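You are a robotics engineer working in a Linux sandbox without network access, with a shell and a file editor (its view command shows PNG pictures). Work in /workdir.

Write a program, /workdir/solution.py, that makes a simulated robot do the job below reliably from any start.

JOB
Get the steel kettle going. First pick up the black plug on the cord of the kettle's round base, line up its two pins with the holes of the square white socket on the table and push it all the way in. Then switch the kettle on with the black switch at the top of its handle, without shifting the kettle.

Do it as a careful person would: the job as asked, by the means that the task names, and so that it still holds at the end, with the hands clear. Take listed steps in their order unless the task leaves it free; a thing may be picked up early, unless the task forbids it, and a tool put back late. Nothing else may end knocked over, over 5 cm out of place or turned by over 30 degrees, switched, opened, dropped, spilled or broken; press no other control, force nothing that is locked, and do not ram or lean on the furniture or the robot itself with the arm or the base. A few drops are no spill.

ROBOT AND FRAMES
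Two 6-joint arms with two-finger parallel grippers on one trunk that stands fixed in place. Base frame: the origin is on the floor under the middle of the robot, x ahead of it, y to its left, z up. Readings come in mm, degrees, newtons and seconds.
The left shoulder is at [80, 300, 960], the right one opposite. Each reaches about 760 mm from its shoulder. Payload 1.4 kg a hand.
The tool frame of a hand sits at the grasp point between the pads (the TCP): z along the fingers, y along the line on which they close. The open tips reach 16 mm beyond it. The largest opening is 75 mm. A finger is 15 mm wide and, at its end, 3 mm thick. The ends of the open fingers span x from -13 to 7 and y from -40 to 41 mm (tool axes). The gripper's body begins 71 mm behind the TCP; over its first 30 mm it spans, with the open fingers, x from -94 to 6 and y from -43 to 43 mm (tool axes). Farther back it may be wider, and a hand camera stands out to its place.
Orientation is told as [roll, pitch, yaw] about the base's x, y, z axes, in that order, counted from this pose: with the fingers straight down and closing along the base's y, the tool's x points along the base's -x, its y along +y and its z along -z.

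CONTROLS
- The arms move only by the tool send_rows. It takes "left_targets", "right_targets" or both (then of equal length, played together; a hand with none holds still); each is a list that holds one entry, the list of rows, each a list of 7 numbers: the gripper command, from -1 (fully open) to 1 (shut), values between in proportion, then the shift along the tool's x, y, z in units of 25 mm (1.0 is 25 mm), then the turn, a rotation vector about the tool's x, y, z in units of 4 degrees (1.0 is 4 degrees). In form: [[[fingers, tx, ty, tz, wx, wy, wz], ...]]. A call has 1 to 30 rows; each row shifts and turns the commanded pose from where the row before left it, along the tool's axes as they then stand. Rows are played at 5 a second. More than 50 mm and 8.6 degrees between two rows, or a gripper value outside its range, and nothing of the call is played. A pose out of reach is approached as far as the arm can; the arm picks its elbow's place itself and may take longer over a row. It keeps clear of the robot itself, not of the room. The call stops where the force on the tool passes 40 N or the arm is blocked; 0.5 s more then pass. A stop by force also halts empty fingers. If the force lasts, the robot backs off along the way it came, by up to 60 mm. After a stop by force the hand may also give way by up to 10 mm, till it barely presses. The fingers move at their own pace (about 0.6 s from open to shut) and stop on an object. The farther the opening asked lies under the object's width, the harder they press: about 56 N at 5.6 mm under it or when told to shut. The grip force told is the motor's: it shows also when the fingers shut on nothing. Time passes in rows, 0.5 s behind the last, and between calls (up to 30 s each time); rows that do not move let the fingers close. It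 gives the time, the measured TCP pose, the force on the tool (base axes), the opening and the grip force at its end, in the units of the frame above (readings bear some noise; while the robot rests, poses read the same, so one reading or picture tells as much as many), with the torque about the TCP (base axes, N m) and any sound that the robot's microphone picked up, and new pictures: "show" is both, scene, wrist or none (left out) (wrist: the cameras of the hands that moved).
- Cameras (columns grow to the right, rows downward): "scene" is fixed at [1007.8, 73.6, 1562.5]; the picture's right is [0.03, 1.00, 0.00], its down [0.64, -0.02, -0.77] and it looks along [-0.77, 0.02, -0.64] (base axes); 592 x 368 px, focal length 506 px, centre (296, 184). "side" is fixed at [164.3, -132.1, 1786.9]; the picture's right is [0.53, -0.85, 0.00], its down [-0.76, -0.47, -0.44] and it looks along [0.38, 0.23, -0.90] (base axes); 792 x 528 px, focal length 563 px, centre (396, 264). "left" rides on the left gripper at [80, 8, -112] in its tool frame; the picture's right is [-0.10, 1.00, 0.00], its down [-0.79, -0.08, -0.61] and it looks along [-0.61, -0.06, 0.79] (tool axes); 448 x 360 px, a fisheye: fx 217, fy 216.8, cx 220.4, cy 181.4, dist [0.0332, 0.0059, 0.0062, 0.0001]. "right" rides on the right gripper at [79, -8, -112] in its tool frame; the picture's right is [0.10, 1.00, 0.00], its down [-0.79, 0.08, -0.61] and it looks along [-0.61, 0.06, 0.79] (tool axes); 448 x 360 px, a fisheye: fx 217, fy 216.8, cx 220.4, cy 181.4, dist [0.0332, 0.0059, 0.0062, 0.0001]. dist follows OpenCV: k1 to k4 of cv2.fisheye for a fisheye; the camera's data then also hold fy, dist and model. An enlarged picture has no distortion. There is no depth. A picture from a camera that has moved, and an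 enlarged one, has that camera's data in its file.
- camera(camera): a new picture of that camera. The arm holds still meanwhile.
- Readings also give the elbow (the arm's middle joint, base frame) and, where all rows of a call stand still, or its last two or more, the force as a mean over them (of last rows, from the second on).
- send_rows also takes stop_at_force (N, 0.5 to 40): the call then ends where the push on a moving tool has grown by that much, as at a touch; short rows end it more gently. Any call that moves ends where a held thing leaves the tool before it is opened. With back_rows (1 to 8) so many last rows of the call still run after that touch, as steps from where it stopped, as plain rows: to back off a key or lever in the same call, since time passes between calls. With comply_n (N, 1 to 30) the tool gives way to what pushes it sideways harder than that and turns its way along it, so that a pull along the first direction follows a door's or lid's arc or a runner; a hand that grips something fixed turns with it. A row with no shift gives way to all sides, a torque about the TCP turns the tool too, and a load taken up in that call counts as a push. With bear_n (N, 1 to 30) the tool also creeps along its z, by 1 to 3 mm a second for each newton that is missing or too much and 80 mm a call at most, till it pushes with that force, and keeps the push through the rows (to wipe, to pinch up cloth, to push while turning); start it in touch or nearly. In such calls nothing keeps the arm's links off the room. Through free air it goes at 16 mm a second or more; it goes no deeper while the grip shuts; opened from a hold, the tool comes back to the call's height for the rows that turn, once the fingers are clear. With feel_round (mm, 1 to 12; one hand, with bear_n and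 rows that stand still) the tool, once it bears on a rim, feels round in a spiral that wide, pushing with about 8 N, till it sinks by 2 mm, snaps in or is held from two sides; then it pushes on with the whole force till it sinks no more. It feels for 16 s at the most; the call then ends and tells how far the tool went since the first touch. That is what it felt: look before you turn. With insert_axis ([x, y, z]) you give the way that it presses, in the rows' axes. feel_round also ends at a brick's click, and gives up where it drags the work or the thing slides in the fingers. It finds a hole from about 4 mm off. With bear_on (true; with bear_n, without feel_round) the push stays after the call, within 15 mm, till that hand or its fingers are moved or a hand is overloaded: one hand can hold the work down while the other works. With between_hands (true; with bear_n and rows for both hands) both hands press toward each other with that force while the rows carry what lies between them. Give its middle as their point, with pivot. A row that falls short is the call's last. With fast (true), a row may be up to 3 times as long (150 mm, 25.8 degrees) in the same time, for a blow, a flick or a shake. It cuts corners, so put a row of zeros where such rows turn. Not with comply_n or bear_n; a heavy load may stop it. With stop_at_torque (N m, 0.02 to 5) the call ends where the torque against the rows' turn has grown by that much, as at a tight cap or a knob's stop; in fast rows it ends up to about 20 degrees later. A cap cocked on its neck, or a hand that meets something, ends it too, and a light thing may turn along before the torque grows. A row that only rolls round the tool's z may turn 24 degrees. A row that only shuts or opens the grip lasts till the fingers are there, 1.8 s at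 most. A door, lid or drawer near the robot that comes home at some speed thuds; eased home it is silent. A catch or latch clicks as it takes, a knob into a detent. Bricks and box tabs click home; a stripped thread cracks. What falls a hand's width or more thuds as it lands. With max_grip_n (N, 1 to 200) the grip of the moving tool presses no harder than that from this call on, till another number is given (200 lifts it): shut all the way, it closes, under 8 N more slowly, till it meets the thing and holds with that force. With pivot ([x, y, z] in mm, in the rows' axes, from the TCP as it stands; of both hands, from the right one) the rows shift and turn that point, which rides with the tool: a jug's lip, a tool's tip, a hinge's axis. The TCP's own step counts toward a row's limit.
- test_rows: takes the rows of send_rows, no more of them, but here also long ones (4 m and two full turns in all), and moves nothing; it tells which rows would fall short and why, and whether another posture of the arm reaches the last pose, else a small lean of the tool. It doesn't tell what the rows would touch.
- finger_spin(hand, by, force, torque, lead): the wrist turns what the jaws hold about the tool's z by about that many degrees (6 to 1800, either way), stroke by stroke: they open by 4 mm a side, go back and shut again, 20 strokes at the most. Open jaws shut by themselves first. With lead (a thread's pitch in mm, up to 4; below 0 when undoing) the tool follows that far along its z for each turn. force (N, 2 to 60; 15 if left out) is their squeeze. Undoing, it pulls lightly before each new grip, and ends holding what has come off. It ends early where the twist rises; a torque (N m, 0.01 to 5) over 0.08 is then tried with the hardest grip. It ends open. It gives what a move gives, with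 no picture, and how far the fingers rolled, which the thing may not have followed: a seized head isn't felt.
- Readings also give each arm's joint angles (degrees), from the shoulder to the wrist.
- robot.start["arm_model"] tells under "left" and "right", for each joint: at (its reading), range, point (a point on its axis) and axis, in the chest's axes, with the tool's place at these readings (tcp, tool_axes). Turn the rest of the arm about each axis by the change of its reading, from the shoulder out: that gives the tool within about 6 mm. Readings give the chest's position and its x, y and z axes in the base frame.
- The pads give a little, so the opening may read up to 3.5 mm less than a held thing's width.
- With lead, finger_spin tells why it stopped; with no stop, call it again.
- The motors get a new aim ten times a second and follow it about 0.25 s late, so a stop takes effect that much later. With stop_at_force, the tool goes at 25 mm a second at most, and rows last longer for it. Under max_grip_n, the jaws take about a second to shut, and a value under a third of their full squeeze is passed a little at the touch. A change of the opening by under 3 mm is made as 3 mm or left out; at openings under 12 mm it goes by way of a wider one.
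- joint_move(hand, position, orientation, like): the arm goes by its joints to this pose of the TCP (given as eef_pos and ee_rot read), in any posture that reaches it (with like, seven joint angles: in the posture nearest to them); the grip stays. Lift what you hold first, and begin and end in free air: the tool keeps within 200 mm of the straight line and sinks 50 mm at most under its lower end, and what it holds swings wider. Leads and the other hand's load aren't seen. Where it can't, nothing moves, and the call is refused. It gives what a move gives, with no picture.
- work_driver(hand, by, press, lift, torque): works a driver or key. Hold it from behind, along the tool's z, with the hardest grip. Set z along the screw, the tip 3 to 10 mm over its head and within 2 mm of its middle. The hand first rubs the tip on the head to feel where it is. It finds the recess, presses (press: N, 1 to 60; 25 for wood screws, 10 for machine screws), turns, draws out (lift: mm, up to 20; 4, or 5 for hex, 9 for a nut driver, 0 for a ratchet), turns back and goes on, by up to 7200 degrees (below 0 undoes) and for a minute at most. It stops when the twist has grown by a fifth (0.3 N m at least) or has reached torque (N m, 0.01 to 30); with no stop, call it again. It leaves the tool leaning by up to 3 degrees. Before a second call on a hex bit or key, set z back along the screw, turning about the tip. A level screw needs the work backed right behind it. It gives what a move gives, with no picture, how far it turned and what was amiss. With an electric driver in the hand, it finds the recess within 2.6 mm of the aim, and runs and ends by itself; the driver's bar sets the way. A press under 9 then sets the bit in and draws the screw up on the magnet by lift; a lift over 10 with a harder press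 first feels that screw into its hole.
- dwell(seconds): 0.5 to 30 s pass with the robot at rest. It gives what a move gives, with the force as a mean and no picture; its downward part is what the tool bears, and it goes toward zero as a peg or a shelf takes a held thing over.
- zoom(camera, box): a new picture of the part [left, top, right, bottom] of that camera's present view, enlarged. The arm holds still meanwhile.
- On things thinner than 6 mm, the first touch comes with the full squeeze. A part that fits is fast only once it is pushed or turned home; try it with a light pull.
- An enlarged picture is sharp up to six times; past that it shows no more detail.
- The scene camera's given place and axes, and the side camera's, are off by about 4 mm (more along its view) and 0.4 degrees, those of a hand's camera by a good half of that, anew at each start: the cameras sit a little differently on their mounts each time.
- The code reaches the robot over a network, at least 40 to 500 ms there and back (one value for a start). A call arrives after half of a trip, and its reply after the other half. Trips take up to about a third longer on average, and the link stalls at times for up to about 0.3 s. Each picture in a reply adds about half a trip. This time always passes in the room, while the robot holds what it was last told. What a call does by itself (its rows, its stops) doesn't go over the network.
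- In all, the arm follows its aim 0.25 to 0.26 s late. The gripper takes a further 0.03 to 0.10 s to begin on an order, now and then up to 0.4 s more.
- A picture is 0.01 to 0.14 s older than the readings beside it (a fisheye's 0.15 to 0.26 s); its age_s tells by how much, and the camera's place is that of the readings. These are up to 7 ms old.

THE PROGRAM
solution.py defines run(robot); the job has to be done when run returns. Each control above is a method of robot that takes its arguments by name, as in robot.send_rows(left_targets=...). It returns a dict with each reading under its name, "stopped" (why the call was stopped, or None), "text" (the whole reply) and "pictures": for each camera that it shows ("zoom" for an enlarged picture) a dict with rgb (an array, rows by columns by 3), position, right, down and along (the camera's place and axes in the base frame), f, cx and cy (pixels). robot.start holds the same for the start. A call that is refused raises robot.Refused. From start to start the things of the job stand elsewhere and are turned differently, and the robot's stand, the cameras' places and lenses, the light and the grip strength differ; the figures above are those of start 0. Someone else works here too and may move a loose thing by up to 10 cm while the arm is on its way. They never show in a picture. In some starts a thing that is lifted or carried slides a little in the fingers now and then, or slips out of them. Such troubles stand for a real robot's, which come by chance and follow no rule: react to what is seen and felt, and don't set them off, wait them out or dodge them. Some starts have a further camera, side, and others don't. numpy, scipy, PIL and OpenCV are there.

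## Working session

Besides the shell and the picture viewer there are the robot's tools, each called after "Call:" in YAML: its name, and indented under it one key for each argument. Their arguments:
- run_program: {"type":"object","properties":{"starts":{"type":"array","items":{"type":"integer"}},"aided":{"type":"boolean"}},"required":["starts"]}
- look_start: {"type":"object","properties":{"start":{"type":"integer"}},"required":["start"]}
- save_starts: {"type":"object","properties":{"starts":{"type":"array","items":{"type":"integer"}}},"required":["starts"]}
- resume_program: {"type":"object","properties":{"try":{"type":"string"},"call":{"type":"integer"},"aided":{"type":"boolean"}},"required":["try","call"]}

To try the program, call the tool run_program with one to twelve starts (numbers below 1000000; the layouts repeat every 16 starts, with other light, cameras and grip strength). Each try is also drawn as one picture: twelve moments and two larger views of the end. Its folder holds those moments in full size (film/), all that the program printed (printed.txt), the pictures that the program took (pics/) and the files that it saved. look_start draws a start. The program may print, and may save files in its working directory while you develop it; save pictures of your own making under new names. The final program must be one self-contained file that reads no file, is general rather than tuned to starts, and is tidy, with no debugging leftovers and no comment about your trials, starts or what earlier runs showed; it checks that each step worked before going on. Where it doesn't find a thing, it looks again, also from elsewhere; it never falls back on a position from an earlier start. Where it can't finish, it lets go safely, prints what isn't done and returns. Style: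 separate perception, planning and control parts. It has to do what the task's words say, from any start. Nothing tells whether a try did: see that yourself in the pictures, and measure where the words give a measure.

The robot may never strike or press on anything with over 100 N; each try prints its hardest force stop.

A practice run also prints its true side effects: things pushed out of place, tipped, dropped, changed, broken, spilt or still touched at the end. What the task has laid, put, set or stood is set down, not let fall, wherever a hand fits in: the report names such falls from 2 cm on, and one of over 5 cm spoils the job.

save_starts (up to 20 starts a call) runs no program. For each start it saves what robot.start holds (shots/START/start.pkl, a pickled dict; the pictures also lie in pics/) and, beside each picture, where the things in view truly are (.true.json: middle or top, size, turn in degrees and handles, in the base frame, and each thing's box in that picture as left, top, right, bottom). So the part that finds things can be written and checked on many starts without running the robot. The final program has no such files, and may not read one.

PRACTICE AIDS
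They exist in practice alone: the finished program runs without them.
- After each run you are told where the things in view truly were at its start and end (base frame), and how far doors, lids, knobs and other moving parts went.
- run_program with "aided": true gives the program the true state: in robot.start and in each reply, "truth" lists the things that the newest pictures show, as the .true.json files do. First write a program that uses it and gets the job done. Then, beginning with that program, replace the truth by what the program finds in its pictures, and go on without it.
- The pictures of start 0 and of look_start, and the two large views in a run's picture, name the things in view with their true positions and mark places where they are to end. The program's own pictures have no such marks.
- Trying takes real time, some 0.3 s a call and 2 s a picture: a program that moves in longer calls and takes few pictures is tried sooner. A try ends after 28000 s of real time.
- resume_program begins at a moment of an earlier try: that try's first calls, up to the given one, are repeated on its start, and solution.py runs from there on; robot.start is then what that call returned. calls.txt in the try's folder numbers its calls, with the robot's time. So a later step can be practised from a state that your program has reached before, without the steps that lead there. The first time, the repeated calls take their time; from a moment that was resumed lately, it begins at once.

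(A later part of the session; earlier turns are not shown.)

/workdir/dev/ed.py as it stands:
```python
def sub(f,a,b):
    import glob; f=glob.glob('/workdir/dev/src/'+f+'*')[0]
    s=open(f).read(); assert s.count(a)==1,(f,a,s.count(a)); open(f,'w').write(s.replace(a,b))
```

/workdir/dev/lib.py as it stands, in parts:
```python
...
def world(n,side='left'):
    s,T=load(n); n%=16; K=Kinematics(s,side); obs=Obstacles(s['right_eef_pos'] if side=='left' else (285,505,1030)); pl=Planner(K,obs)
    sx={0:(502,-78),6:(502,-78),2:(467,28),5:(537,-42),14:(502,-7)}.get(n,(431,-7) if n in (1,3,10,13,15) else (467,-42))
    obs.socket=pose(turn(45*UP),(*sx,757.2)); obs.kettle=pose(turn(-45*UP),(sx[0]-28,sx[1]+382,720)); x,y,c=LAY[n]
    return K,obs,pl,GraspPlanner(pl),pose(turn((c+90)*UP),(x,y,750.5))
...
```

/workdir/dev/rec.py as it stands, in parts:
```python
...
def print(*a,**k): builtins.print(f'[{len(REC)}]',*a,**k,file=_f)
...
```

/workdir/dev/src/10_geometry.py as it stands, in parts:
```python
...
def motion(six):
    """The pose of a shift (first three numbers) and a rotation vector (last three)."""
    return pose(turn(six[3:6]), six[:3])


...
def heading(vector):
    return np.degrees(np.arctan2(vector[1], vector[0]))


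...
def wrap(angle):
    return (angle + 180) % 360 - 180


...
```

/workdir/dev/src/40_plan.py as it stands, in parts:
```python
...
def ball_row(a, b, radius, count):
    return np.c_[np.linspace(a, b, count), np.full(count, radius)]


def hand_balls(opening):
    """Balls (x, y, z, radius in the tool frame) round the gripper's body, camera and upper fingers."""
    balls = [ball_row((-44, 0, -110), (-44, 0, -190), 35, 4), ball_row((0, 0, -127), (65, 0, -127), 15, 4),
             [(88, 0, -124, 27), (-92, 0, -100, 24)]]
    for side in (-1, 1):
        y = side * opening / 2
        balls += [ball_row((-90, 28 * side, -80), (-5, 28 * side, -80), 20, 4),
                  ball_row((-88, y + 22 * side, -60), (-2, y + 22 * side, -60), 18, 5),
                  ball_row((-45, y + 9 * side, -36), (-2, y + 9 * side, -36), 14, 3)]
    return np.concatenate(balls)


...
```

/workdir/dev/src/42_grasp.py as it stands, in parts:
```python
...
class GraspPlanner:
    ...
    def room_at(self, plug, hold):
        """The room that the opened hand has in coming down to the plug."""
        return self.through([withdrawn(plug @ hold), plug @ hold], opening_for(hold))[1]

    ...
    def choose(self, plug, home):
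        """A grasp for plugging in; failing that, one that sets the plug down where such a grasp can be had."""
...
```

```bash
cd /workdir/dev && cat src/10_geometry.py src/20_view.py src/22_socket.py
```

```text
"""Plug the kettle's cord into the table socket, then press the kettle's switch.

Lengths are in mm, angles in degrees, poses are 4x4 matrices in the base frame.
The file has five parts: geometry, perception, planning, control and the job itself.
"""
import collections
import itertools

import cv2
import numpy as np
from scipy import ndimage
from scipy.optimize import least_squares
from scipy.spatial.transform import Rotation

# ======================================================================================
# Geometry
# ======================================================================================

UP = np.array([0.0, 0.0, 1.0])
FINGERS_DOWN = np.diag([-1.0, 1.0, -1.0])


def pose(rotation=np.eye(3), position=(0, 0, 0)):
    T = np.eye(4)
    T[:3, :3], T[:3, 3] = rotation, position
    return T


def inverse(T):
    return pose(T[:3, :3].T, -T[:3, :3].T @ T[:3, 3])


def apply(T, points):
    return np.asarray(points, float) @ T[:3, :3].T + T[:3, 3]


def shifted(T, by):
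    return pose(T[:3, :3], T[:3, 3] + by)


def turn(vector):
    return Rotation.from_rotvec(vector, degrees=True).as_matrix()


def turn_vector(rotation):
    return Rotation.from_matrix(rotation).as_rotvec(degrees=True)


def motion(six):
    """The pose of a shift (first three numbers) and a rotation vector (last three)."""
    return pose(turn(six[3:6]), six[:3])


def motion_vector(T):
    return np.r_[T[:3, 3], turn_vector(T[:3, :3])]


def unit(vectors):
    return vectors / (np.linalg.norm(vectors, axis=-1, keepdims=True) + 1e-12)


def heading(vector):
    return np.degrees(np.arctan2(vector[1], vector[0]))


def direction(angle):
    a = np.radians(angle)
    return np.stack([np.cos(a), np.sin(a), np.zeros_like(a)], -1)


def wrap(angle):
    return (angle + 180) % 360 - 180


def angle_between(a, b):
    return np.degrees(np.arccos(np.clip(unit(a) @ unit(b), -1, 1)))


def hand_pose(position, yaw, lean, sideways=0):
    """Fingers pointing down, leaned forward by lean, the hand facing yaw."""
    R = Rotation.from_euler("xyz", [sideways, -lean, yaw], degrees=True).as_matrix()
    return pose(R @ FINGERS_DOWN, position)


class Kinematics:
    """Forward and inverse kinematics of one arm, built from the robot's arm model."""

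    HOME = np.array([0.0, 0, 90, 90, 90, 0])  # upper arm upright, fingers straight down

    def __init__(self, start, side):
        model = start["arm_model"][side]
        real = [i for i, axis in enumerate(model["axis"]) if any(axis)]
        T = pose(np.array(start["chest axes"]).T, start["chest position"])
        points, axes = [], []
        for i, home in zip(real, self.HOME):
            point, axis = np.array(model["point"][i]), np.array(model["axis"][i])
            points.append(apply(T, point))
            axes.append(np.round(T[:3, :3] @ axis))
            R = turn(axis * (home - model["at"][i]))
            T = T @ pose(R, point - R @ point)
        self.points, self.axes = np.array(points), np.array(axes)
        self.limits = np.array(model["range"])[real]
        self.home_tool = pose(FINGERS_DOWN, apply(T, model["tcp"]))
        self.home_wrist = np.r_[self.points[5, :2], self.points[4, 2]]
        self.offsets = np.zeros(6)  # true joint angles less their readings; the limits hold for the readings

    def links(self, q):
        """How each of the six links has moved from HOME; q may be a stack of postures."""
        q = np.radians(q - self.HOME)
        T, moved = np.eye(4), []
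        for i, (point, axis) in enumerate(zip(self.points, self.axes)):
            K = np.cross(np.eye(3), axis)
            a = q[..., i, None, None]
            R = np.eye(3) + np.sin(a) * K + (1 - np.cos(a)) * K @ K
            step = np.zeros(q.shape[:-1] + (4, 4))
            step[..., :3, :3], step[..., :3, 3], step[..., 3, 3] = R, point - R @ point, 1
            T = T @ step
            moved.append(T)
        return moved

    def tool(self, q):
        return self.links(q)[-1] @ self.home_tool

    def jacobian(self, q, point):
        """Shift (mm) of a point on the tool, and the tool's turn, per radian of each joint."""
        columns = []
        for T, origin, axis in zip(self.links(q), self.points, self.axes):
            axis = T[:3, :3] @ axis
            columns.append(np.r_[np.cross(axis, point - apply(T, origin)), axis])
        return np.array(columns).T

    def joints(self, T, margin=0.0):
        """The elbow-up posture for a tool pose; None if it isn't margin inside the limits."""
        base, shoulder, elbow, hinge = self.points[:4]
        wrist = apply(T @ inverse(self.home_tool), self.home_wrist) - base
        swing = heading(wrist)
        unswing = turn(-swing * UP)
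        rest = Rotation.from_matrix(unswing @ T[:3, :3] @ FINGERS_DOWN)
        pitch, tilt, roll = rest.as_euler("YXZ", degrees=True)
        reach = unswing @ wrist + base - shoulder - turn([0, pitch, 0]) @ (self.home_wrist - hinge)
        upper, fore = elbow - shoulder, hinge - elbow
        a, b, c = (np.hypot(v[0], v[2]) for v in (upper, fore, reach))
        if not abs(a - b) < c < a + b:
            return None
        lift = np.degrees(np.arctan2(reach[0], reach[2]) - np.arccos((a * a + c * c - b * b) / (2 * a * c)))
        bend = np.degrees(np.arccos((c * c - a * a - b * b) / (2 * a * b)) - np.arctan2(fore[0], fore[2]))
        q = self.HOME + np.array([swing, lift, bend, pitch - lift - bend, tilt, roll]) * self.axes.sum(1)
        return q if self.room(q) >= margin else None

    def room(self, q):
        """Degrees left to the nearest joint limit or to a straight elbow."""
        q, fore = q - self.offsets, self.points[3] - self.points[2]
        straight = self.HOME[2] - np.degrees(np.arctan2(fore[0], fore[2]))
        return min(np.min(q - self.limits[:, 0]), np.min(self.limits[:, 1] - q), (q[2] - straight) / 2)


# ======================================================================================
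# Perception
# ======================================================================================

class View:
    """A picture with its lens and the camera's pose (x right, y down, z along the view)."""

    def __init__(self, picture):
        self.rgb = picture["rgb"]
        self.size = np.array(self.rgb.shape[1::-1])
        self.focal = np.array([picture["f"], picture.get("fy", picture["f"])])
        self.centre = np.array([picture["cx"], picture["cy"]])
        self.fisheye = picture["dist"] if picture.get("model") == "fisheye" else None
        axes = np.c_[picture["right"], picture["down"], picture["along"]]
        self.pose = pose(Rotation.from_matrix(axes).as_matrix(), picture["position"])
        self.joints = None  # the arm's joint readings, for a hand camera

    @property
    def position(self):
        return self.pose[:3, 3]

    def project(self, points, camera=None):
        local = apply(inverse(self.pose if camera is None else camera), points)
        across, depth = local[..., :2], local[..., 2:]
        if self.fisheye is None:
            return self.centre + self.focal * across / np.maximum(depth, 1e-3)
        angle = np.arctan2(np.linalg.norm(across, axis=-1, keepdims=True), depth)
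        radius = angle * np.polyval([*self.fisheye[::-1], 1], angle ** 2)
        return self.centre + self.focal * unit(across) * radius

    def rays(self, pixels):
        flat = (np.asarray(pixels, float) - self.centre) / self.focal
        radius = np.linalg.norm(flat, axis=-1, keepdims=True)
        if self.fisheye is None:
            angle = np.arctan(radius)
        else:
            angles = np.linspace(0, 1.7, 400)
            angle = np.interp(radius, angles * np.polyval([*self.fisheye[::-1], 1], angles ** 2), angles)
        return np.concatenate([unit(flat) * np.sin(angle), np.cos(angle)], -1) @ self.pose[:3, :3].T

    def on_level(self, pixels, height):
        """Where the rays of these pixels meet a level plane."""
        rays = self.rays(pixels)
        return self.position + rays * (height - self.position[2]) / np.minimum(rays[..., 2:], -1e-3)

    def shows(self, pixels, border=1):
        inside = ((pixels > border) & (pixels < self.size - border)).all(-1)
        if self.fisheye is not None:
            inside &= np.linalg.norm((pixels - self.centre) / self.focal, axis=-1) < 1.1
        return inside

    def scale(self, point):
        """Pixels per mm at a point."""
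        return self.focal[0] / np.linalg.norm(point - self.position)

    def grey(self, blur):
        return cv2.GaussianBlur(self.rgb.astype(np.float32).mean(2), (0, 0), blur)

    def tones(self, blur):
        """Brightness and two tints; the tints part a black thing from dark wood."""
        red, green, blue = cv2.split(cv2.GaussianBlur(self.rgb.astype(np.float32), (0, 0), blur))
        return np.dstack([(red + green + blue) / 3 + 15, 1.5 * (red - green), 1.5 * (green - blue)])


class Edges:
    """The edges of a view, with faint ones counting nearly as much as strong ones."""

    def __init__(self, view, blur, smear, faint):
        tones = view.tones(blur)
        down, right = np.gradient(tones, axis=(0, 1))
        steps = ((right + 1j * down) ** 2).sum(2) * 2 * np.pi * (blur / tones[..., 0]) ** 2
        strongest = ndimage.maximum_filter(np.abs(steps), int(2 * blur) | 1)
        self.view = view
        self.field = ndimage.gaussian_filter((steps / (strongest + faint ** 2)).astype(np.complex64), smear)

    def support(self, pixels, normals):
        """Near 1 where an edge has the given normal, near -1 where one runs across, else 0."""
        column, row = np.moveaxis(np.clip(pixels, 0, self.view.size - 1).astype(int), -1, 0)
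        return (self.field[row, column] * (normals[..., 0] - 1j * normals[..., 1]) ** 2).real * self.view.shows(pixels)


def sample(image, pixels):
    """Bilinear values of an image, with one or more channels, at pixel positions."""
    at = [pixels[..., 1] - 0.5, pixels[..., 0] - 0.5]
    if image.ndim == 2:
        return ndimage.map_coordinates(image, at, order=1, mode="nearest")
    return np.stack([sample(image[..., c], pixels) for c in range(image.shape[2])], -1)


def rounded_box(half, radius, middle=(0, 0, 0), steps=5):
    """Points on the corners of a box with rounded edges; their hull is the box."""
    a, b = (g.ravel() for g in np.meshgrid(*[np.linspace(0, np.pi / 2, steps)] * 2))
    octant = np.c_[np.cos(a) * np.cos(b), np.sin(a) * np.cos(b), np.sin(b)]
    corner = np.array(half) - radius + radius * np.unique(octant.round(6), axis=0)
    return np.concatenate([corner * s for s in itertools.product((-1, 1), repeat=3)]) + middle


def circle(radius, count, height=0.0):
    return radius * direction(np.arange(count) * 360 / count) + height * UP


def level_grid(half, step):
    """A square of level shifts round the origin."""
    marks = np.arange(-(half // step), half // step + 1) * float(step)
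    return np.array([(x, y, 0) for x in marks for y in marks])


def best_apart(points, scores, spacing, count):
    """The indices of the highest scores whose points lie at least spacing apart."""
    scores, chosen = scores.astype(float), []
    while len(chosen) < count and np.isfinite(scores).any():
        chosen.append(scores.argmax())
        scores[np.linalg.norm(points - points[chosen[-1]], axis=1) < spacing] = -np.inf
    return chosen


def hull(pixels):
    return cv2.convexHull(pixels.astype(np.float32), returnPoints=False).ravel()


def outside_hull(polygon, pixels):
    """Roughly how far pixels lie outside a convex polygon; below zero inside."""
    edges = unit(np.roll(polygon, -1, 0) - polygon)
    normals = np.c_[edges[:, 1], -edges[:, 0]]
    return (pixels @ normals.T - (polygon * normals).sum(1)).max(-1)


def outline(view, T, parts, spacing):
    """The silhouette of convex parts at pose T: model points and outward picture normals."""
    pixels = [view.project(apply(T, part)) for part in parts]
    corners = [hull(p) for p in pixels]
    points, normals = [], []
    for k, (part, uv, i) in enumerate(zip(parts, pixels, corners)):
        j = np.roll(i, -1)
        edges = uv[j] - uv[i]
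        run = np.r_[0, np.cumsum(np.linalg.norm(edges, axis=1))]
        at = np.arange(0, run[-1], max(spacing, run[-1] / 400))
        e = np.searchsorted(run[:-1], at, "right") - 1
        t = ((at - run[e]) / (run[e + 1] - run[e] + 1e-9))[:, None]
        free = np.ones(len(at), bool)
        for other in range(len(parts)):
            if other != k:
                free &= outside_hull(pixels[other][corners[other]], uv[i[e]] + t * edges[e]) > 1
        points.append((part[i[e]] * (1 - t) + part[j[e]] * t)[free])
        normals.append(unit(np.c_[edges[e, 1], -edges[e, 0]])[free])
    return np.concatenate(points), np.concatenate(normals)


def profiles(image, pixels, normals, reach):
    """Image values along the normals, in half pixels: the offsets and one row for each pixel."""
    offsets = np.arange(-round(2 * reach), round(2 * reach) + 1) / 2
    return offsets, sample(image, pixels[:, None] + offsets[None, :, None] * normals[:, None])


def peaks(offsets, response):
    """The offset and height of each row's highest point, to a fraction of a step."""
    k = np.clip(response.argmax(1), 1, len(offsets) - 2)
    before, top, after = (response[np.arange(len(k)), k + d] for d in (-1, 0, 1))
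    fraction = np.clip((after - before) / (2 * (2 * top - before - after) + 1e-9), -1, 1)
    return offsets[k] + fraction * (offsets[1] - offsets[0]), top


def adjust(T, residuals, tolerance, prior=None, rounds=3):
    """Robust least squares for a pose. residuals and prior map a pose to misfits."""
    nudges = [motion(0.01 * e) for e in np.eye(6)]

    def linearised(function):
        r = function(T)
        return r, np.array([function(T @ nudge) - r for nudge in nudges]).T / 0.01

    for _ in range(rounds):
        r, J = linearised(residuals)
        weight = 1 / (tolerance ** 2 + r ** 2)
        H, g = J.T @ (J * weight[:, None]) + 1e-4 * np.eye(6), J.T @ (weight * r)
        if prior is not None:
            r, J = linearised(prior)
            H, g = H + J.T @ J, g + J.T @ r
        T = T @ motion(-np.linalg.solve(H, g))
    return T


# ---- The socket. Its frame: origin between the holes, x through them, z up.

SOCKET_HEIGHT = 37.2
SOCKET_PARTS = [rounded_box((42, 42, 5), 3, (0, 0, -5.2)), rounded_box((44, 44, 14), 3, (0, 0, -23.2))]
SOCKET_RING = circle(24.8, 60)
PIN_OFFSET = 9.5
HOLES = np.array([[PIN_OFFSET, 0, 0], [-PIN_OFFSET, 0, 0]])


def white_patches(view, places):
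    """Those of the places where the view shows a white patch of about the socket's size, best first."""
    white = cv2.GaussianBlur(view.rgb.min(2).astype(np.float32), (0, 0), 1)
    places = places[view.shows(view.project(places), 8)]
    inner, outer = (sample(white, view.project(places[:, None] + circle(r, 16))) for r in (24, 85))
    scores = np.percentile(inner, 15, axis=1) - np.percentile(outer, 40, axis=1)
    return [places[i] for i in best_apart(places, scores, 70, 4) if scores[i] > 50]


def find_holes(view, size):
    """Dark spots about size pixels wide that lie on plain white: their middles and widths."""
    grey = view.grey(0.7)
    white = view.rgb.min(2).astype(np.float32)
    reach = int(2 * size) | 1
    ground = cv2.morphologyEx(grey, cv2.MORPH_CLOSE, np.ones((reach + 2, reach + 2)))
    labels, _ = ndimage.label((grey < 0.7 * ground) & (ground > 110))
    pad, spots = int(0.4 * size) + 4, []
    for number, (rows, columns) in enumerate(ndimage.find_objects(labels), 1):
        top, left = max(rows.start - pad, 0), max(columns.start - pad, 0)
        window = np.s_[top:rows.stop + pad, left:columns.stop + pad]
        spot = labels[window] == number
        if not 0.08 * size ** 2 < spot.sum() < 3 * size ** 2:
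            continue
        distance = ndimage.distance_transform_edt(~spot)
        rim = (distance > pad - 2) & (distance <= pad)
        level = np.median(grey[window][rim])
        if grey[window][rim].min() < 0.8 * level or np.median(white[window][rim]) < 0.85 * level:
            continue
        y, x = ndimage.center_of_mass(np.clip(0.9 * level - grey[window], 1e-6, None) * (distance < 2.5))
        spots.append((left + x + 0.5, top + y + 0.5, np.sqrt(spot.sum() * 4 / np.pi)))
    return np.array(spots).reshape(-1, 3)


def hole_pairs(view, size):
    """Pairs of like spots that stand as far apart as a socket's holes."""
    for a, b in itertools.combinations(find_holes(view, size), 2):
        if 0.7 < a[2] / b[2] < 1.43 and 1.8 < np.linalg.norm(a[:2] - b[:2]) / a[2] < 7:
            yield np.array([a[:2], b[:2]])


def fit_socket(view, T, reaches, holes=None, covers=()):
    """Fit the socket's outline, ring and holes, searching within reaches (mm) in turn.

    covers are the corners of convex things in front of it. Returns the pose and the share of edges found.
    """
    grey, first = view.grey(1.0), T
    scale = view.scale(T[:3, 3])
    share = 0.0
    covers = [pixels[hull(pixels)] for pixels in map(view.project, covers)]
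    for reach in np.maximum(np.array(reaches) * scale, 2.5):
        points, normals = outline(view, T, SOCKET_PARTS, 2 * scale)
        ring = view.project(apply(T, SOCKET_RING))
        along = np.roll(ring, -1, 0) - np.roll(ring, 1, 0)
        on_ring = np.arange(len(points) + len(ring)) >= len(points)
        points = np.r_[points, SOCKET_RING]
        normals = np.r_[normals, unit(np.c_[along[:, 1], -along[:, 0]])]
        pixels = view.project(apply(T, points))
        offsets, values = profiles(grey, pixels, normals, reach)
        line = 12 * ndimage.gaussian_filter1d(values, 2, axis=1, order=2, mode="nearest")
        offset, strength = peaks(offsets, np.where(on_ring[:, None], line, -np.gradient(values, axis=1)))
        seen = np.all([view.shows(pixels, 3)] + [outside_hull(cover, pixels) > scale for cover in covers], axis=0)
        good = seen & (strength > 4)
        if good.sum() < 30:
            return first, 0.0
        points, normals, found = points[good], normals[good], (pixels + offset[:, None] * normals)[good]

        def residuals(S):
            r = ((view.project(apply(S, points)) - found) * normals).sum(1)
            if holes is None:
                return r
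            return np.r_[r, np.tile((view.project(apply(S, HOLES)) - holes).ravel(), 8)]

        T = adjust(T, residuals, reach / 5, lambda S: motion_vector(inverse(first) @ S) / (20, 20, 20, 4, 4, 4))
        share = np.sum(np.abs(residuals(T)[:len(points)]) < 0.8) / seen.sum()
    return T, share


def measure_socket(view, guess, yaw_known=True):
    """The socket's pose as this view has it, from a guess some centimetres off; None if it isn't seen."""
    for holes in hole_pairs(view, 5.5 * view.scale(guess[:3, 3])):
        ends = view.on_level(holes, guess[2, 3])
        if (ends[0] - ends[1]) @ guess[:3, 0] < 0:
            holes, ends = holes[::-1], ends[::-1]
        nearer = 2 * PIN_OFFSET / np.linalg.norm(ends[0] - ends[1])
        middle = view.position + (ends.mean(0) - view.position) * nearer
        T = pose(turn(heading(ends[0] - ends[1]) * UP), middle)
        if not 0.5 < nearer < 2 or (yaw_known and angle_between(T[:3, 0], guess[:3, 0]) > 25):
            continue
        T, share = fit_socket(view, T, (12, 8, 4, 2, 1, 1), holes)
        if share > 0.6 and angle_between(T[:3, 2], UP) < 15:
            return T
    return None


def refit_socket(view, guess, covers):
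    """The socket's pose from a good guess, even with its holes hidden; None if it isn't there."""
    fits = []
    for shift in sorted(level_grid(15, 15), key=np.linalg.norm):
        T, _ = fit_socket(view, shifted(guess, view.pose[:3, :3] @ shift), (12, 8, 8, 4, 4, 2, 1, 1), None, covers)
        fits.append(fit_socket(view, T, (4, 2, 1, 1, 0.7), None, covers))
        if fits[-1][1] > 0.8:
            break
    T, share = max(fits, key=lambda fit: fit[1])
    print('   socket share', len(fits), round(share, 2), motion_vector(inverse(guess) @ T))  # DEV
    return T if share > 0.7 else None
```

```bash
cd /workdir/dev && cat src/24_calib.py src/26_kettle.py src/28_plug.py; cat rec.py lib.py sm.py ed.py
```

```text
class Calibration:
    """Joint offsets and the hand camera's seat, learned from sightings of the socket.

    The socket stands still and level, so all sightings have to agree on one level pose.
    """

    OFFSET_SPREAD = np.array([0.5, 3, 3, 4, 1.5, 1.5])
    SEAT_SPREAD = np.array([2.5, 2.5, 2.5, 0.3, 0.3, 0.3])
    JOINT_PLAY = np.array([0.13, 0.1, 0.15, 0.18, 0.15, 0.15])

    def __init__(self, kinematics, mount):
        self.kinematics, self.read_mount, self.mount = kinematics, mount, mount
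        self.sightings = []
        self.socket = None

    def true_joints(self, joints):
        return joints + self.kinematics.offsets

    def read_joints(self, posture):
        return posture - self.kinematics.offsets

    def camera(self, joints):
        return self.kinematics.tool(self.true_joints(joints)) @ self.mount

    def add(self, view, socket):
        """Take in the socket's pose as one view has it, and solve again."""
        seen = inverse(view.pose) @ socket
        J = self.kinematics.jacobian(self.true_joints(view.joints), socket[:3, 3])
        J[:3] = np.radians(J[:3])
        far = np.linalg.norm(seen[:3, 3]) / 200
        noise = np.diag([0.3 * far] * 3 + [0.06 * far] * 3) ** 2 + J @ np.diag(self.JOINT_PLAY ** 2) @ J.T
        self.sightings.append((view.joints, seen, np.linalg.inv(np.linalg.cholesky(noise))))
        first = socket if self.socket is None else self.socket
        joints, seen, whiten = (np.array(column) for column in zip(*self.sightings))

        def unpack(x):
            return (x[:6] * self.OFFSET_SPREAD, self.read_mount @ motion(x[6:12] * self.SEAT_SPREAD),
                    pose(turn((heading(first[:3, 0]) + x[15]) * UP), first[:3, 3] + x[12:15]))

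        def residuals(x):
            offsets, mount, level = unpack(x)
            each = self.kinematics.tool(joints + offsets) @ mount @ seen
            misfit = np.c_[each[:, :3, 3] - level[:3, 3], turn_vector(each[:, :3, :3] @ level[:3, :3].T)]
            return np.r_[np.einsum("nij,nj->ni", whiten, misfit).ravel(), x[:12]]

        self.kinematics.offsets, self.mount, self.socket = unpack(least_squares(residuals, np.zeros(16)).x)


# ---- The kettle. Its frame: origin on the table under its axis, x toward the handle, z up.

KETTLE_HEIGHT = 210.0
KETTLE_PROFILE = ([0, 20, 90, 140, 170, 190, 210], [81, 78, 77, 70, 61, 52, 52])  # heights, radii
LID_HEIGHT, LID_RADIUS = 204.0, 47.0
SWITCH_MARK = np.array([99.5, 0, 209])  # the white I/O sign
SWITCH_TRAVEL = 6.5
PILOT_LAMP = np.array([62.0, 0, 205])


def lid_scores(view, places):
    """How much the view looks like a dark lid in a steel ring over each place on the table."""
    scale = view.scale(np.median(places, axis=0) + LID_HEIGHT * UP)
    edges = Edges(view, max(scale, 1), 2.5 * scale, faint=0.25)
    ring = view.project(places[:, None] + circle(LID_RADIUS, 24, LID_HEIGHT))
    along = unit(np.roll(ring, -1, 1) - np.roll(ring, 1, 1))
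    roundness = edges.support(ring, along[..., ::-1] * (1, -1)).mean(1)
    grey = view.grey(0.8) + 15
    steel = np.median(sample(ndimage.maximum_filter(grey, int(6 * scale) | 1), ring), axis=1)
    lid = np.percentile(sample(grey, view.project(places[:, None] + circle(28, 12, LID_HEIGHT))), 80, axis=1)
    return roundness * np.clip(steel / lid - 1, 0, 1)


def find_mark(view, places):
    """The pixel of the switch's white sign, looked for at these places; None if none of them shows it."""
    grey = view.grey(0.7) + 15
    inner, outer = (sample(grey, view.project(places[:, None] + pattern))
                    for pattern in (level_grid(2, 1), circle(6.5, 20)))
    scores = inner.mean(1) / np.percentile(outer, 85, axis=1) * view.shows(view.project(places), 8)
    best = scores.argmax()
    if scores[best] < 1.25 or np.median(outer[best]) > 135:
        return None
    pixels = view.project(places[best] + level_grid(5, 0.25))
    weights = np.maximum(sample(grey, pixels) - (inner[best].mean() + np.median(outer[best])) / 2, 0)
    return weights @ pixels / weights.sum()


def triangulate(sightings):
    """The point nearest to the rays of (view, pixel) pairs, and how far the farthest ray passes it."""
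    across = [np.eye(3) - np.outer(view.rays(pixel), view.rays(pixel)) for view, pixel in sightings]
    origins = [view.position for view, _ in sightings]
    point = np.linalg.solve(sum(across), sum(A @ o for A, o in zip(across, origins)))
    return point, max(np.linalg.norm(A @ (point - o)) for A, o in zip(across, origins))


def lamp_is_lit(view, kettle):
    """Whether the handle shows a bright spot with a red glow round it."""
    rgb = cv2.GaussianBlur(view.rgb.astype(np.float32), (0, 0), 1)
    colours = sample(rgb, view.project(apply(kettle, PILOT_LAMP + level_grid(11, 0.5))))
    bright = colours[:, 0] > 215
    red = colours[:, 0] > 1.25 * colours[:, 1:].max(1) + 12
    return bright.sum() > 40 and red.sum() > 15


# ---- The plug. Its frame: origin in the body's middle, x along the pins' line, pins down, cord toward -y.

PLUG_HALF = np.array([18.0, 20.0, 12.0])
PIN_LENGTH = 19.0
STANDING = PLUG_HALF[2] + PIN_LENGTH  # the height of the plug's middle when it stands on its pins
PIN_TIPS = HOLES - STANDING * UP
PLUG_BODY = rounded_box(PLUG_HALF - 0.2, 6.1)  # blur eats a little into a dark thing's outline
PLUG_SLEEVE = np.r_[circle(5.4, 16, -20), circle(5.4, 16, -34)][:, [0, 2, 1]] + 2.4 * UP
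PLUG_SHELL = [PLUG_BODY, PLUG_SLEEVE]
WHOLE_PLUG = PLUG_SHELL + [tip + np.r_[circle(2.3, 8), circle(2.3, 8, PIN_LENGTH)] for tip in PIN_TIPS]
GOOD_FIT = 0.75


def plug_turns(step, rolls, pitches):
    angles = list(itertools.product(rolls, pitches, range(0, 360, step)))
    return Rotation.from_euler("yxz", angles, degrees=True).as_matrix()


UPRIGHT = plug_turns(10, [0], [0])
TIPPED = plug_turns(15, range(-80, 90, 20), range(-60, 61, 20))  # the shell looks alike upside down


def silhouette_scores(edges, T, shifts):
    """How well the plug's silhouette lies on edges, for the pose T moved by each of the shifts."""
    view = edges.view
    points, normals = outline(view, T, PLUG_SHELL, 3 * view.scale(T[:3, 3]))
    return edges.support(view.project(apply(T, points) + shifts[:, None]), normals).mean(1)


def blackness(view, places):
    """1 where the view is dark and hardly tinted round a place, falling to 0 where it isn't."""
    tones = np.median(sample(view.tones(2), view.project(places[..., None, :] + circle(8, 8))), axis=-2)
    bright, tint = tones[..., 0], np.linalg.norm(tones[..., 1:], axis=-1)
    return np.clip((190 - bright) / 40, 0, 1) * np.clip((0.6 - tint / bright) / 0.2, 0, 1)


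def spot_plugs(view, cells, reach, turns):
    """For each cell and turn, the pose within a level reach that looks most like the plug: poses and scores."""
    scale = view.scale(cells.mean(0))
    edges, shifts = Edges(view, 0.7 * scale, 0.65 * scale, faint=0.04), level_grid(reach, 2)
    poses, best = [], []
    for cell, black in zip(cells, blackness(view, cells[:, None] + shifts)):
        for rotation in turns:
            scores = silhouette_scores(edges, pose(rotation, cell), shifts) * black
            poses.append(pose(rotation, cell + shifts[scores.argmax()]))
            best.append(scores.max())
    return np.array(poses), np.array(best)


def pose_spread(shifts, turns, axes=np.eye(3)):
    """How far a pose may be off along and about some axes: one motion vector for each."""
    return np.kron(np.eye(2), axes.T) * np.r_[shifts, turns][:, None]


class PlugFitter:
    """Fits the plug's silhouette in one enlarged view.

    Only sharp edges count: grain, shadows and highlights are soft.
    """

    def __init__(self, view, near, parts):
        self.view, self.scale, self.parts = view, view.scale(near), parts
        self.tones = view.tones(max(0.22 * self.scale, 0.8))
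        self.random = np.random.default_rng(0)

    def strips(self, T, reach):
        """Across each outline point: the offsets (mm), how edge-like each is, and the point's shift with the pose."""
        view, scale = self.view, self.scale
        points, normals = outline(view, T, self.parts, 1.6 * scale)
        pixels = view.project(apply(T, points))
        along = normals[:, ::-1] * (scale, -scale)
        rows = [profiles(self.tones, pixels + t * along, normals, reach * scale) for t in np.linspace(-1.5, 1.5, 5)]
        values = np.mean([row[1] for row in rows], axis=0)
        slope = 2 * scale * np.gradient(values, axis=1)
        slope -= ndimage.median_filter(slope, (1, int(5 * scale) | 1, 1), mode="mirror")
        steps = np.linalg.norm(slope, axis=-1) / values[..., :1].mean(1)
        strongest = ndimage.maximum_filter1d(steps, int(3 * scale) | 1, axis=1)
        edginess = steps ** 2 / (strongest ** 2 + 0.04 ** 2) * view.shows(pixels, 3)[:, None]
        moves = [((view.project(apply(T @ motion(0.01 * e), points)) - pixels) * normals).sum(1) for e in np.eye(6)]
        return rows[0][0] / scale, edginess, np.array(moves) / (0.01 * scale)

    def fit(self, guess, spread):
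        """The best pose within about a spread of a guess, and the share of its outline on edges."""
        mean, shape = np.zeros(6), np.eye(6)
        for reach, blurs in ((7, (0.9, 0.8, 0.7, 0.5)), (3, (0.5, 0.35, 0.25)), (2, (0.15, 0.1, 0.1))):
            centre = mean
            offsets, edginess, moves = self.strips(guess @ motion(centre @ spread), reach)
            step, moves = offsets[1] - offsets[0], spread @ moves
            for blur in blurs:
                widened = ndimage.maximum_filter1d(edginess, int(blur / step) | 1)
                table = ndimage.gaussian_filter1d(widened, blur / step)
                table[:, [0, -1]] = 0
                trials = self.random.multivariate_normal(mean, shape, 800)
                at = np.clip(np.rint(((trials - centre) @ moves - offsets[0]) / step), 0, len(offsets) - 1).astype(int)
                scores = table[np.arange(len(table)), at].mean(1) - 0.002 * (trials ** 2).sum(1)
                best = trials[np.argsort(-scores)[:30]]
                mean, shape = best.mean(0), 1.5 * np.cov(best.T)
        T = guess @ motion(mean @ spread)
        offsets, edginess, _ = self.strips(T, 2)
        return T, edginess[:, np.abs(offsets) < 0.4].max(1).mean() - 0.002 * (mean ** 2).sum()

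    def free_fit(self, guess):
        """The fit for a rough guess; its distance from the camera is least sure."""
        return self.fit(guess, pose_spread((2, 2, 6), (5, 5, 5), guess[:3, :3].T @ self.view.pose[:3, :3]))


def best_of(fits):
    return max(fits, key=lambda fit: fit[1])


def recognise_plug(view, place):
    """The pose that fits best for a plug near a place, standing or lying any way, and its score."""
    fitter = PlugFitter(view, place, WHOLE_PLUG)

    def likely(turns, count):
        poses, scores = spot_plugs(view, place[None], 20, turns)
        return poses[best_apart(poses[:, :3, :3].reshape(-1, 9), scores, 0.6, count)]

    standing = best_of(map(fitter.free_fit, likely(UPRIGHT, 6)))
    if standing[1] > 0.85:
        return standing
    fits = sorted(map(fitter.free_fit, likely(TIPPED, 30)), key=lambda fit: -fit[1])
    lying = best_of(fitter.free_fit(T @ pose(turn([0, roll, 0]))) for T, _ in fits[:6] for roll in (-12, 0, 12, 180))
    return lying if lying[1] > standing[1] + 0.03 else standing


def refit_plug(view, guess, spread):
    """The fit for a plug whose pose is about known; it may have tipped about the spread's first axis."""
    fitter = PlugFitter(view, guess[:3, 3], PLUG_SHELL)
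    return best_of(fitter.fit(guess @ motion(angle * unit(spread[3])), spread) for angle in (-16, -8, 0, 8, 16))


def fit_entered_plug(view, seat):
    """The fit for a plug whose pins are some way into the holes; seat is its pose when right in."""
    fitter, spread = PlugFitter(view, seat[:3, 3], PLUG_SHELL), pose_spread((0.5, 0.5, 2.5), (2, 2, 1.5))
    return best_of(fitter.fit(seat @ pose(position=proud * UP), spread) for proud in (0, 4, 9, 14))


# ---- dev recorder
import builtins, pickle, traceback, time as _time
np.set_printoptions(suppress=True,linewidth=200,precision=2)
_f=open('log.txt','w',buffering=1); REC=[]; TAG=['']
def print(*a,**k): builtins.print(f'[{len(REC)}]',*a,**k,file=_f)
def _pack(r):
    r=dict(r); r['pictures']={c:dict(p,rgb=cv2.imencode('.png',p['rgb'])[1]) for c,p in (r.get('pictures') or {}).items()}; return r
class Recorder:
    def __init__(s,robot): s._r=robot; s.start=robot.start; s.Refused=robot.Refused
    def __getattr__(s,name):
        def call(**kw):
            who=[f.name for f in traceback.extract_stack()[-7:-1]]
            try: r=getattr(s._r,name)(**kw)
            except s.Refused as e:
                REC.append(dict(name=name,kw=kw,refused=str(e),who=who,tag=TAG[0])); print('REFUSED',name,e); raise
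            REC.append(dict(name=name,kw=kw,r=_pack(r),who=who,tag=TAG[0]))
            extra=[l for l in r['text'].splitlines() if not l.startswith(('left_','right_','time_s','chest','taken')) and 'it has an f' not in l and 'joints allow' not in l]
            if r['stopped'] or extra: print('NOTE',r['stopped'],extra)
            return r
        return call
_run=run; EXTRA={}
def run(robot):
    t=_time.process_time()
    try: _run(Recorder(robot))
    except Exception: print(traceback.format_exc()); raise
    finally:
        print('cpu',_time.process_time()-t); pickle.dump(dict(start=_pack(robot.start),calls=REC,extra=EXTRA),open('rec.pkl','wb'))
def truth(name):
    for c in REC[::-1]:
        if c.get('r',{}).get('pictures'):
            for t in c['r'].get('truth') or []:
                if t['name']==name: return {k:t[k] for k in ('centre','yaw','tilt','now') if k in t}
            return ''
def show(tag,view,T,score,guess=None):
    EXTRA.setdefault('fits',[]).append((len(REC)-1,TAG[0],inverse(view.pose)@T,score,view.pose))
    e=Rotation.from_matrix(T[:3,:3]).as_euler('xyz',degrees=True)
    print('  ',tag,round(score,2),T[:3,3],e,'' if guess is None else motion_vector(inverse(guess)@T).round(1),truth('kettle base plug') or '')
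import glob
from common import *
for _f in sorted(glob.glob('/workdir/dev/src/*.py')): exec(compile(open(_f).read(),_f,'exec'))
np.set_printoptions(suppress=True,linewidth=200,precision=2)
def unpack(r): return dict(r,pictures={c:dict(p,rgb=cv2.imdecode(p['rgb'],1)) for c,p in r['pictures'].items()})
def rec(d): return pickle.load(open(glob.glob(f'/workdir/runs/{d}/rec.pkl')[0],'rb'))
def pics(R,tag=None): return [(i,c,View(p)) for i,c in enumerate(R['calls']) if 'r' in c and (tag is None or c['tag'] in tag) for p in unpack(c['r'])['pictures'].values()]
def small(im,s): return cv2.resize(im,None,fx=s,fy=s,interpolation=cv2.INTER_AREA)
def placed(R,v):
    K=Kinematics(R['start'],'left'); s=unpack(R['start']); a=Arm.__new__(Arm); a.side='left'; a.kinematics=K; a.sounds=''; a.read(s)
    rm=inverse(K.tool(a.joints))@View(s['pictures']['left']).pose
    v.joints=K.joints(v.pose@inverse(rm),-5); v.tool=K.tool(v.joints+R['extra']['offsets']); v.pose=v.tool@R['extra']['mount']; return v
def draw(v,T,parts=None,crop=None,size=400,extra=None,g=.6):
    parts=parts or WHOLE_PLUG; c=v.project(T[:3,3]); h=(crop or 45)*v.scale(T[:3,3]); k=size/(2*h)
    M=np.array([[k,0,-(c[0]-h)*k+(k-1)/2],[0,k,-(c[1]-h)*k+(k-1)/2]]); im=gam(cv2.warpAffine(v.rgb,M,(size,size),flags=cv2.INTER_CUBIC),g)
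    p=outline(v,T,parts,2*v.scale(T[:3,3]))[0]; p=np.r_[p,PIN_TIPS if extra is None else extra]
    for u in (v.project(apply(T,p))-c+h)*k: cv2.circle(im,tuple(int(x) for x in np.round((u-.5)*16)),12,(255,255,0),-1,cv2.LINE_AA,4)
    return im
def true_plug(R,i):
    for c in R['calls'][i::-1]+[dict(r=R['start'])]:
        for t in c.get('r',{}).get('truth',[]):
            if t['name']=='kettle base plug' and c['r']['pictures']: return R['extra']['E']@pose(turn(t['yaw']*UP),np.array(t['centre'])+9.7*UP)
def reg(v,G,search=True):
    "re-express view in the socket's frame"
    M=measure_socket(v,G) if search else None
    if M is None:
        best=[]
        for d in (itertools.product((-16,0,16),repeat=2) if search else [(0,0)]):
            T,sh=fit_socket(v,shifted(G,v.pose[:3,:2]@d),(12,8,8,4,4,2,1,1)); T,sh=fit_socket(v,T,(4,2,1,1,.7)); best.append((sh,T))
        sh,M=max(best,key=lambda b:b[0])
    else: sh=1
    v.pose=inverse(M)@v.pose; return M,sh
def track(R):
    s=unpack(R['start']); K=Kinematics(s,'left'); a=Arm.__new__(Arm); a.side='left'; a.kinematics=K; a.sounds=''; a.read(s); T=K.tool(a.joints); L=[]
    for i,c in enumerate(R['calls']):
        if 'left_targets' in c['kw'] and 'r' in c:
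            for row in c['kw']['left_targets'][0]: T=T@motion(np.array(row[1:])*(25,25,25,4,4,4))
            a.read(c['r'])
            if c['r']['stopped']: T=K.tool(a.joints)
            L.append((i,c['tag'],K.joints(T),a.joints.copy()))
    return K,L
def plot(series,w=900,h=200,title=''):
    im=np.full((h,w,3),255,np.uint8); A=np.concatenate(series); lo,hi=A.min(),A.max()+1e-9
    for s,col in zip(series,((255,0,0),(0,0,255),(0,160,0),(0,0,0),(200,0,200))):
        p=np.c_[np.linspace(8,w-8,len(s)),h-8-(np.array(s)-lo)/(hi-lo)*(h-26)].astype(np.int32); cv2.polylines(im,[p],False,col,1,cv2.LINE_AA)
        for q in p: cv2.circle(im,tuple(map(int,q)),2,col,-1)
    cv2.putText(im,f'{title} {lo:.2f}..{hi:.2f}',(4,12),0,.4,(0,0,0)); im[-1]=0; im[:,-1]=0; return im
def runs(pat): return [(d.split('/')[-1],rec(d.split('/')[-1])) for d in sorted(glob.glob('/workdir/runs/'+pat))]
def zooms(R,*tags): return [placed(R,v) for i,c,v in pics(R,tags) if c['name']=='zoom' and c['kw']['camera']=='left']
LAY=[(430,157,-58),(284,132,-164),(422,160,-129),(282,186,-26),(357,206,-65),(391,183,11),(425,-21,-7),(415,187,139),(325,227,93),(362,243,-123),(336,227,-176),(368,229,-107),(402,48,43),(293,193,119),(394,184,-20),(326,87,-45)]
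def world(n,side='left'):
    s,T=load(n); n%=16; K=Kinematics(s,side); obs=Obstacles(s['right_eef_pos'] if side=='left' else (285,505,1030)); pl=Planner(K,obs)
    sx={0:(502,-78),6:(502,-78),2:(467,28),5:(537,-42),14:(502,-7)}.get(n,(431,-7) if n in (1,3,10,13,15) else (467,-42))
    obs.socket=pose(turn(45*UP),(*sx,757.2)); obs.kettle=pose(turn(-45*UP),(sx[0]-28,sx[1]+382,720)); x,y,c=LAY[n]
    return K,obs,pl,GraspPlanner(pl),pose(turn((c+90)*UP),(x,y,750.5))
def tplug(R,i):
    "true plug (centre in the calibrated frame, yaw, tilt) in call i"
    so=[t for t in R['start']['truth'] if t['name']=='socket'][0]; S=R['extra']['S']; a=(heading(S[:3,0])-45+90)%180-90
    E=pose(turn(a*UP),S[:3,3])@pose(position=-np.r_[so['centre'][:2],757.2])
    for t in R['calls'][i]['r'].get('truth') or []:
        if t['name']=='kettle base plug': return apply(E,t['centre']),t.get('yaw',0),t.get('tilt',0)
def dataset(pat,tags,wide):
    out=[]
    for d,R in runs(pat):
        for i,c,v in pics(R,tags):
            if c['name']!='zoom': continue
            v=placed(R,v); t=tplug(R,i); prev=R['calls'][i-1]['name']
            if (c['tag']=='tile' and prev!='zoom')!=wide: continue
            if t is not None and not v.shows(v.project(t[0]),v.size[0]*(.1 if wide else .3)): t=None
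            out.append((d[9:],i,v,t,R['extra']['S'][2,3]-37.2))
    return out
import sys,glob,re
# compact summary of logs
for d in sorted(glob.glob('/workdir/runs/'+sys.argv[1])):
    out=[]; L=open(d+'/log.txt').read().splitlines(); pecks=0; push=''; press=''; cands=[]
    for l in L:
        m=re.match(r'\[(\d+)\]\s*(.*)',l); n,t=m.groups() if m else ('',l); t=re.sub(r'\s+',' ',t).replace('[ ','[')
        if t.startswith('tile'): cands.append(t.split()[-1]); continue
        if t.startswith('plug '): cands.append('v'+t.split()[1]); continue
        if t.startswith('peck'): pecks+=1; continue
        if t.startswith('push'): push=t; continue
        if t.startswith('press'): press=' '.join(t.split()[:2]); continue
        if t.startswith('sight'): last=t; continue
        if t.startswith(('socket share','refit','lid','mark','NOTE None','NOTE stopped')): continue
        if t.startswith('calibrated'): t=' '.join(t.split()[:2]).replace('ibrated','')
        if cands: out.append('cand '+' '.join(cands[:14])+(f' ..{len(cands)}' if len(cands)>14 else '')); cands=[]
        if pecks: out.append(f'pecks {pecks}'); pecks=0
        if push: out.append(push+' '+last.split(' F')[0]); push=''
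        if press: out.append(press); press=''
        out.append((f'[{n}]' if t[:1].isupper() else '')+t[:110])
    print(d.split('/')[-1],'|',' | '.join(out))
def sub(f,a,b):
    import glob; f=glob.glob('/workdir/dev/src/'+f+'*')[0]
    s=open(f).read(); assert s.count(a)==1,(f,a,s.count(a)); open(f,'w').write(s.replace(a,b))
```

```bash
cd /workdir/dev && cat > feas.py <<'E'
from lib import *
import sys,time
rng=np.random.default_rng(1)
L=[int(a) for a in sys.argv[2:]] or range(16)
for n in L:
    out=[]; t=time.time()
    for k in range(int(sys.argv[1])):
        K,obs,pl,gp,P=world(n)
        K.offsets=rng.uniform(-1,1,6)*np.array([.5,2.5,3,5.5,3,3])
        P=P@motion(rng.normal(size=6)*(4,4,1,1.5,1.5,2)); obs.kettle=obs.kettle@motion(rng.normal(size=6)*(2,2,0,0,0,2))
        g=gp.choose(P,P)
        if g is None: out.append('NONE'); continue
        out.append(f"{round(wrap(heading(g.hold[:3,1])-180))}/{round(np.degrees(np.arcsin(-g.hold[2,0])))}:{gp.room_at(P,g.hold):.0f}"+('' if g.rest is None else f' R{np.linalg.norm((g.rest-P)[:2,3]):.0f}'))
    print(n,' '.join(out),round((time.time()-t)/int(sys.argv[1]),1),flush=True)
E
python - <<'E'
from ed import *
sub('40','''                  ball_row((-88, y + 22 * side, -60), (-2, y + 22 * side, -60), 18, 5),
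                  ball_row((-45, y + 9 * side, -36), (-2, y + 9 * side, -36), 14, 3)]''','''                  ball_row((-72, y + 18 * side, -60), (-4, y + 18 * side, -60), 15, 5),
                  ball_row((-45, y + 9 * side, -36), (-3, y + 9 * side, -36), 13, 3)]''')
E
(python feas.py 6 0 1 2 3 4 5 6 7 > /tmp/a.txt &  python feas.py 6 8 9 10 11 12 13 14 15 > /tmp/b.txt; wait); cat /tmp/a.txt /tmp/b.txt
```

```text
0 -48/33:18 -48/36:19 -48/33:25 -48/36:19 -48/33:28 -48/33:12 0.3
1 0/3:17 0/6:14 0/6:15 0/3:18 0/6:14 0/6:15 0.3
2 0/24:32 0/24:31 0/24:32 0/24:32 0/24:32 0/24:32 0.2
3 -90/24:24 -90/24:31 -90/24:25 -90/24:23 -90/24:16 -90/24:28 0.3
4 -48/24:20 -48/24:25 -48/24:24 -48/24:20 -48/24:15 -48/24:18 0.3
5 -180/24:33 R90 -180/24:32 R90 -180/24:33 R90 -180/24:30 R90 -180/24:32 R90 -180/24:32 R90 1.3
6 55/33:6 48/30:8 -180/9:16 R0 55/33:7 48/30:6 48/30:6 0.5
7 0/12:15 0/12:7 0/24:16 0/15:13 0/12:12 0/12:12 0.3
8 0/21:17 0/15:9 0/21:15 0/24:17 0/18:14 0/21:17 0.3
9 0/36:14 0/39:19 0/36:17 0/33:14 0/36:17 0/36:19 0.3
10 0/27:15 0/30:9 0/24:16 0/27:9 0/30:14 0/30:14 0.3
11 0/36:18 0/30:14 0/42:19 0/39:19 0/30:17 0/36:18 0.3
12 0/24:20 0/24:28 0/24:25 0/24:15 0/24:14 0/24:22 0.2
13 0/24:33 0/24:32 0/24:33 0/24:30 0/24:32 0/24:32 0.2
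14 -180/24:31 R60 -180/24:32 R60 -180/24:31 R120 -180/24:29 R120 -180/24:31 R120 -180/24:33 R60 1.0
15 90/24:23 90/24:31 -90/24:30 90/24:29 90/24:19 90/24:29 0.3
```

```bash
cd /workdir && for d in runs/01[5-8]_*; do echo -n "$(basename $d): "; grep 'socket share' $d/log.txt | awk '{printf "%s/%s ", $4, $5}' | cut -c1-260; echo; done; cat dev/fits.py; cat dev/common.py
```

```text
015_start160: 
015_start161: 1/0.69 9/0.67 9/0.68 9/0.66 9/0.66 9/0.65 9/0.63 9/0.63 9/0.63 9/0.61 9/0.61 1/0.83 

015_start162: 1/0.81 1/0.79 1/0.78 1/0.76 1/0.75 1/0.73 1/0.72 1/0.72 1/0.71 1/0.77 

015_start166: 
015_start169: 1/0.76 1/0.73 1/0.76 1/0.76 1/0.73 1/0.74 1/0.74 1/0.71 1/0.82 

015_start170: 1/0.82 1/0.81 1/0.78 1/0.76 1/0.76 1/0.73 1/0.73 1/0.72 1/0.71 1/0.78 

016_start179: 9/0.51 

016_start181: 1/0.72 1/0.85 1/0.87 1/0.85 1/0.85 1/0.82 1/0.83 1/0.79 1/0.83 1/0.77 1/0.79 1/0.76 1/0.76 1/0.76 1/0.74 1/0.73 1/0.74 1/0.73 1/0.74 3/0.71 3/0.69 

016_start182: 9/0.65 1/0.92 1/0.83 1/0.8 1/0.82 1/0.78 1/0.79 1/0.76 1/0.84 1/0.73 1/0.75 1/0.72 1/0.72 1/0.7 1/0.71 1/0.71 1/0.7 1/0.68 1/0.72 

016_start190: 1/0.72 1/0.93 1/0.85 1/0.82 1/0.8 1/0.78 1/0.78 1/0.78 1/0.77 1/0.77 1/0.77 1/0.76 1/0.75 1/0.74 1/0.76 1/0.75 1/0.74 1/0.74 1/0.75 1/0.75 3/0.75 3/0.75 1/0.83 1/0.87 1/0.79 1/0.74 1/0.74 1/0.75 1/0.74 1/0.75 1/0.76 1/0.75 1/0.74 1/0.73 1/0.74 1/0.74 3/0.68 3/

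017_start176: 1/0.88 1/0.89 1/0.9 1/0.91 1/0.89 1/0.88 1/0.82 1/0.82 1/0.81 1/0.75 1/0.73 1/0.73 9/0.67 1/0.79 

017_start180: 1/0.85 1/0.81 1/0.78 1/0.74 1/0.74 1/0.72 1/0.71 1/0.69 1/0.71 9/0.66 1/0.8 

017_start191: 1/0.87 1/0.74 1/0.7 1/0.7 9/0.67 9/0.65 9/0.65 9/0.61 1/0.75 

017_start195: 1/0.7 1/0.71 1/0.73 1/0.71 1/0.72 1/0.71 1/0.72 1/0.72 1/0.87 

018_start195: 1/1.0 1/1.0 1/1.0 1/1.0 1/0.99 1/1.0 1/1.0 1/1.0 1/0.95 

018_start197: 1/0.97 1/0.92 1/0.91 1/0.91 1/0.88 1/0.84 1/0.85 1/0.84 9/0.79 1/0.88 

018_start198: 1/0.82 9/0.73 9/0.71 9/0.7 9/0.7 1/0.95 1/0.94 1/0.94 1/0.94 1/0.94 1/0.95 1/0.95 

018_start206: 1/1.0 1/1.0 1/1.0 1/0.99 1/0.98 1/0.94 1/0.94 1/0.93 1/0.93 1/0.96 1/0.95 

import sys
from lib import *
ims=[]
for d,R in runs(sys.argv[1]):
    lo,hi=(int(sys.argv[3]),int(sys.argv[4])) if len(sys.argv)>3 else (0,1e9)
    for i,tag,T,sc,cam in R['extra'].get('fits',[]):
        if (len(sys.argv)<3 or sys.argv[2]=='all' or tag in sys.argv[2].split(',')) and lo<=i<=hi:
            v=View(unpack(R['calls'][i]['r'])['pictures']['zoom']); v.pose=cam
            ims.append(label(draw(v,cam@T,size=200),f'{d[9:]} {i} {tag} {sc:.2f}'))
print(len(ims)); save('a.png',tile(ims[:48],8))
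import pickle, json, glob, numpy as np, cv2
def load(n):
    s=pickle.load(open(f'/workdir/shots/{n}/start.pkl','rb'))
    T={}
    for f in glob.glob(f'/workdir/shots/{n}/pics/*.true.json'):
        cam=f.split('_')[-1].split('.')[0]
        for t in json.load(open(f))['things']:
            d=T.setdefault(t['name'],dict(t)); d.setdefault('boxes',{})
            if 'box' in t: d['boxes'][cam]=t['box']
    return s,T
def tile(ims,cols,size=None):
    h=max(i.shape[0] for i in ims); w=max(i.shape[1] for i in ims)
    rows=(len(ims)+cols-1)//cols
    o=np.zeros((rows*h,cols*w,3),np.uint8)
    for k,i in enumerate(ims):
        if i.ndim==2: i=np.dstack([i]*3)
        o[k//cols*h:k//cols*h+i.shape[0],k%cols*w:k%cols*w+i.shape[1]]=i
    return o
def save(n,im): cv2.imwrite('/workdir/out/'+n,im[...,::-1] if im.ndim==3 else im)
def label(im,t):
    im=np.ascontiguousarray(im).copy(); cv2.putText(im,str(t),(4,16),0,0.55,(255,255,0),1,cv2.LINE_AA); return im
def rd(p): return cv2.imread(p)[...,::-1].copy()
def gam(im,g=0.55): return (255*(im/255.)**g).astype(np.uint8)
def pic(p):
    d=json.load(open(p.replace('.png','.json'))); d={k:(np.array(v) if isinstance(v,list) else v) for k,v in d.items()}; d['rgb']=rd(p); return d
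```

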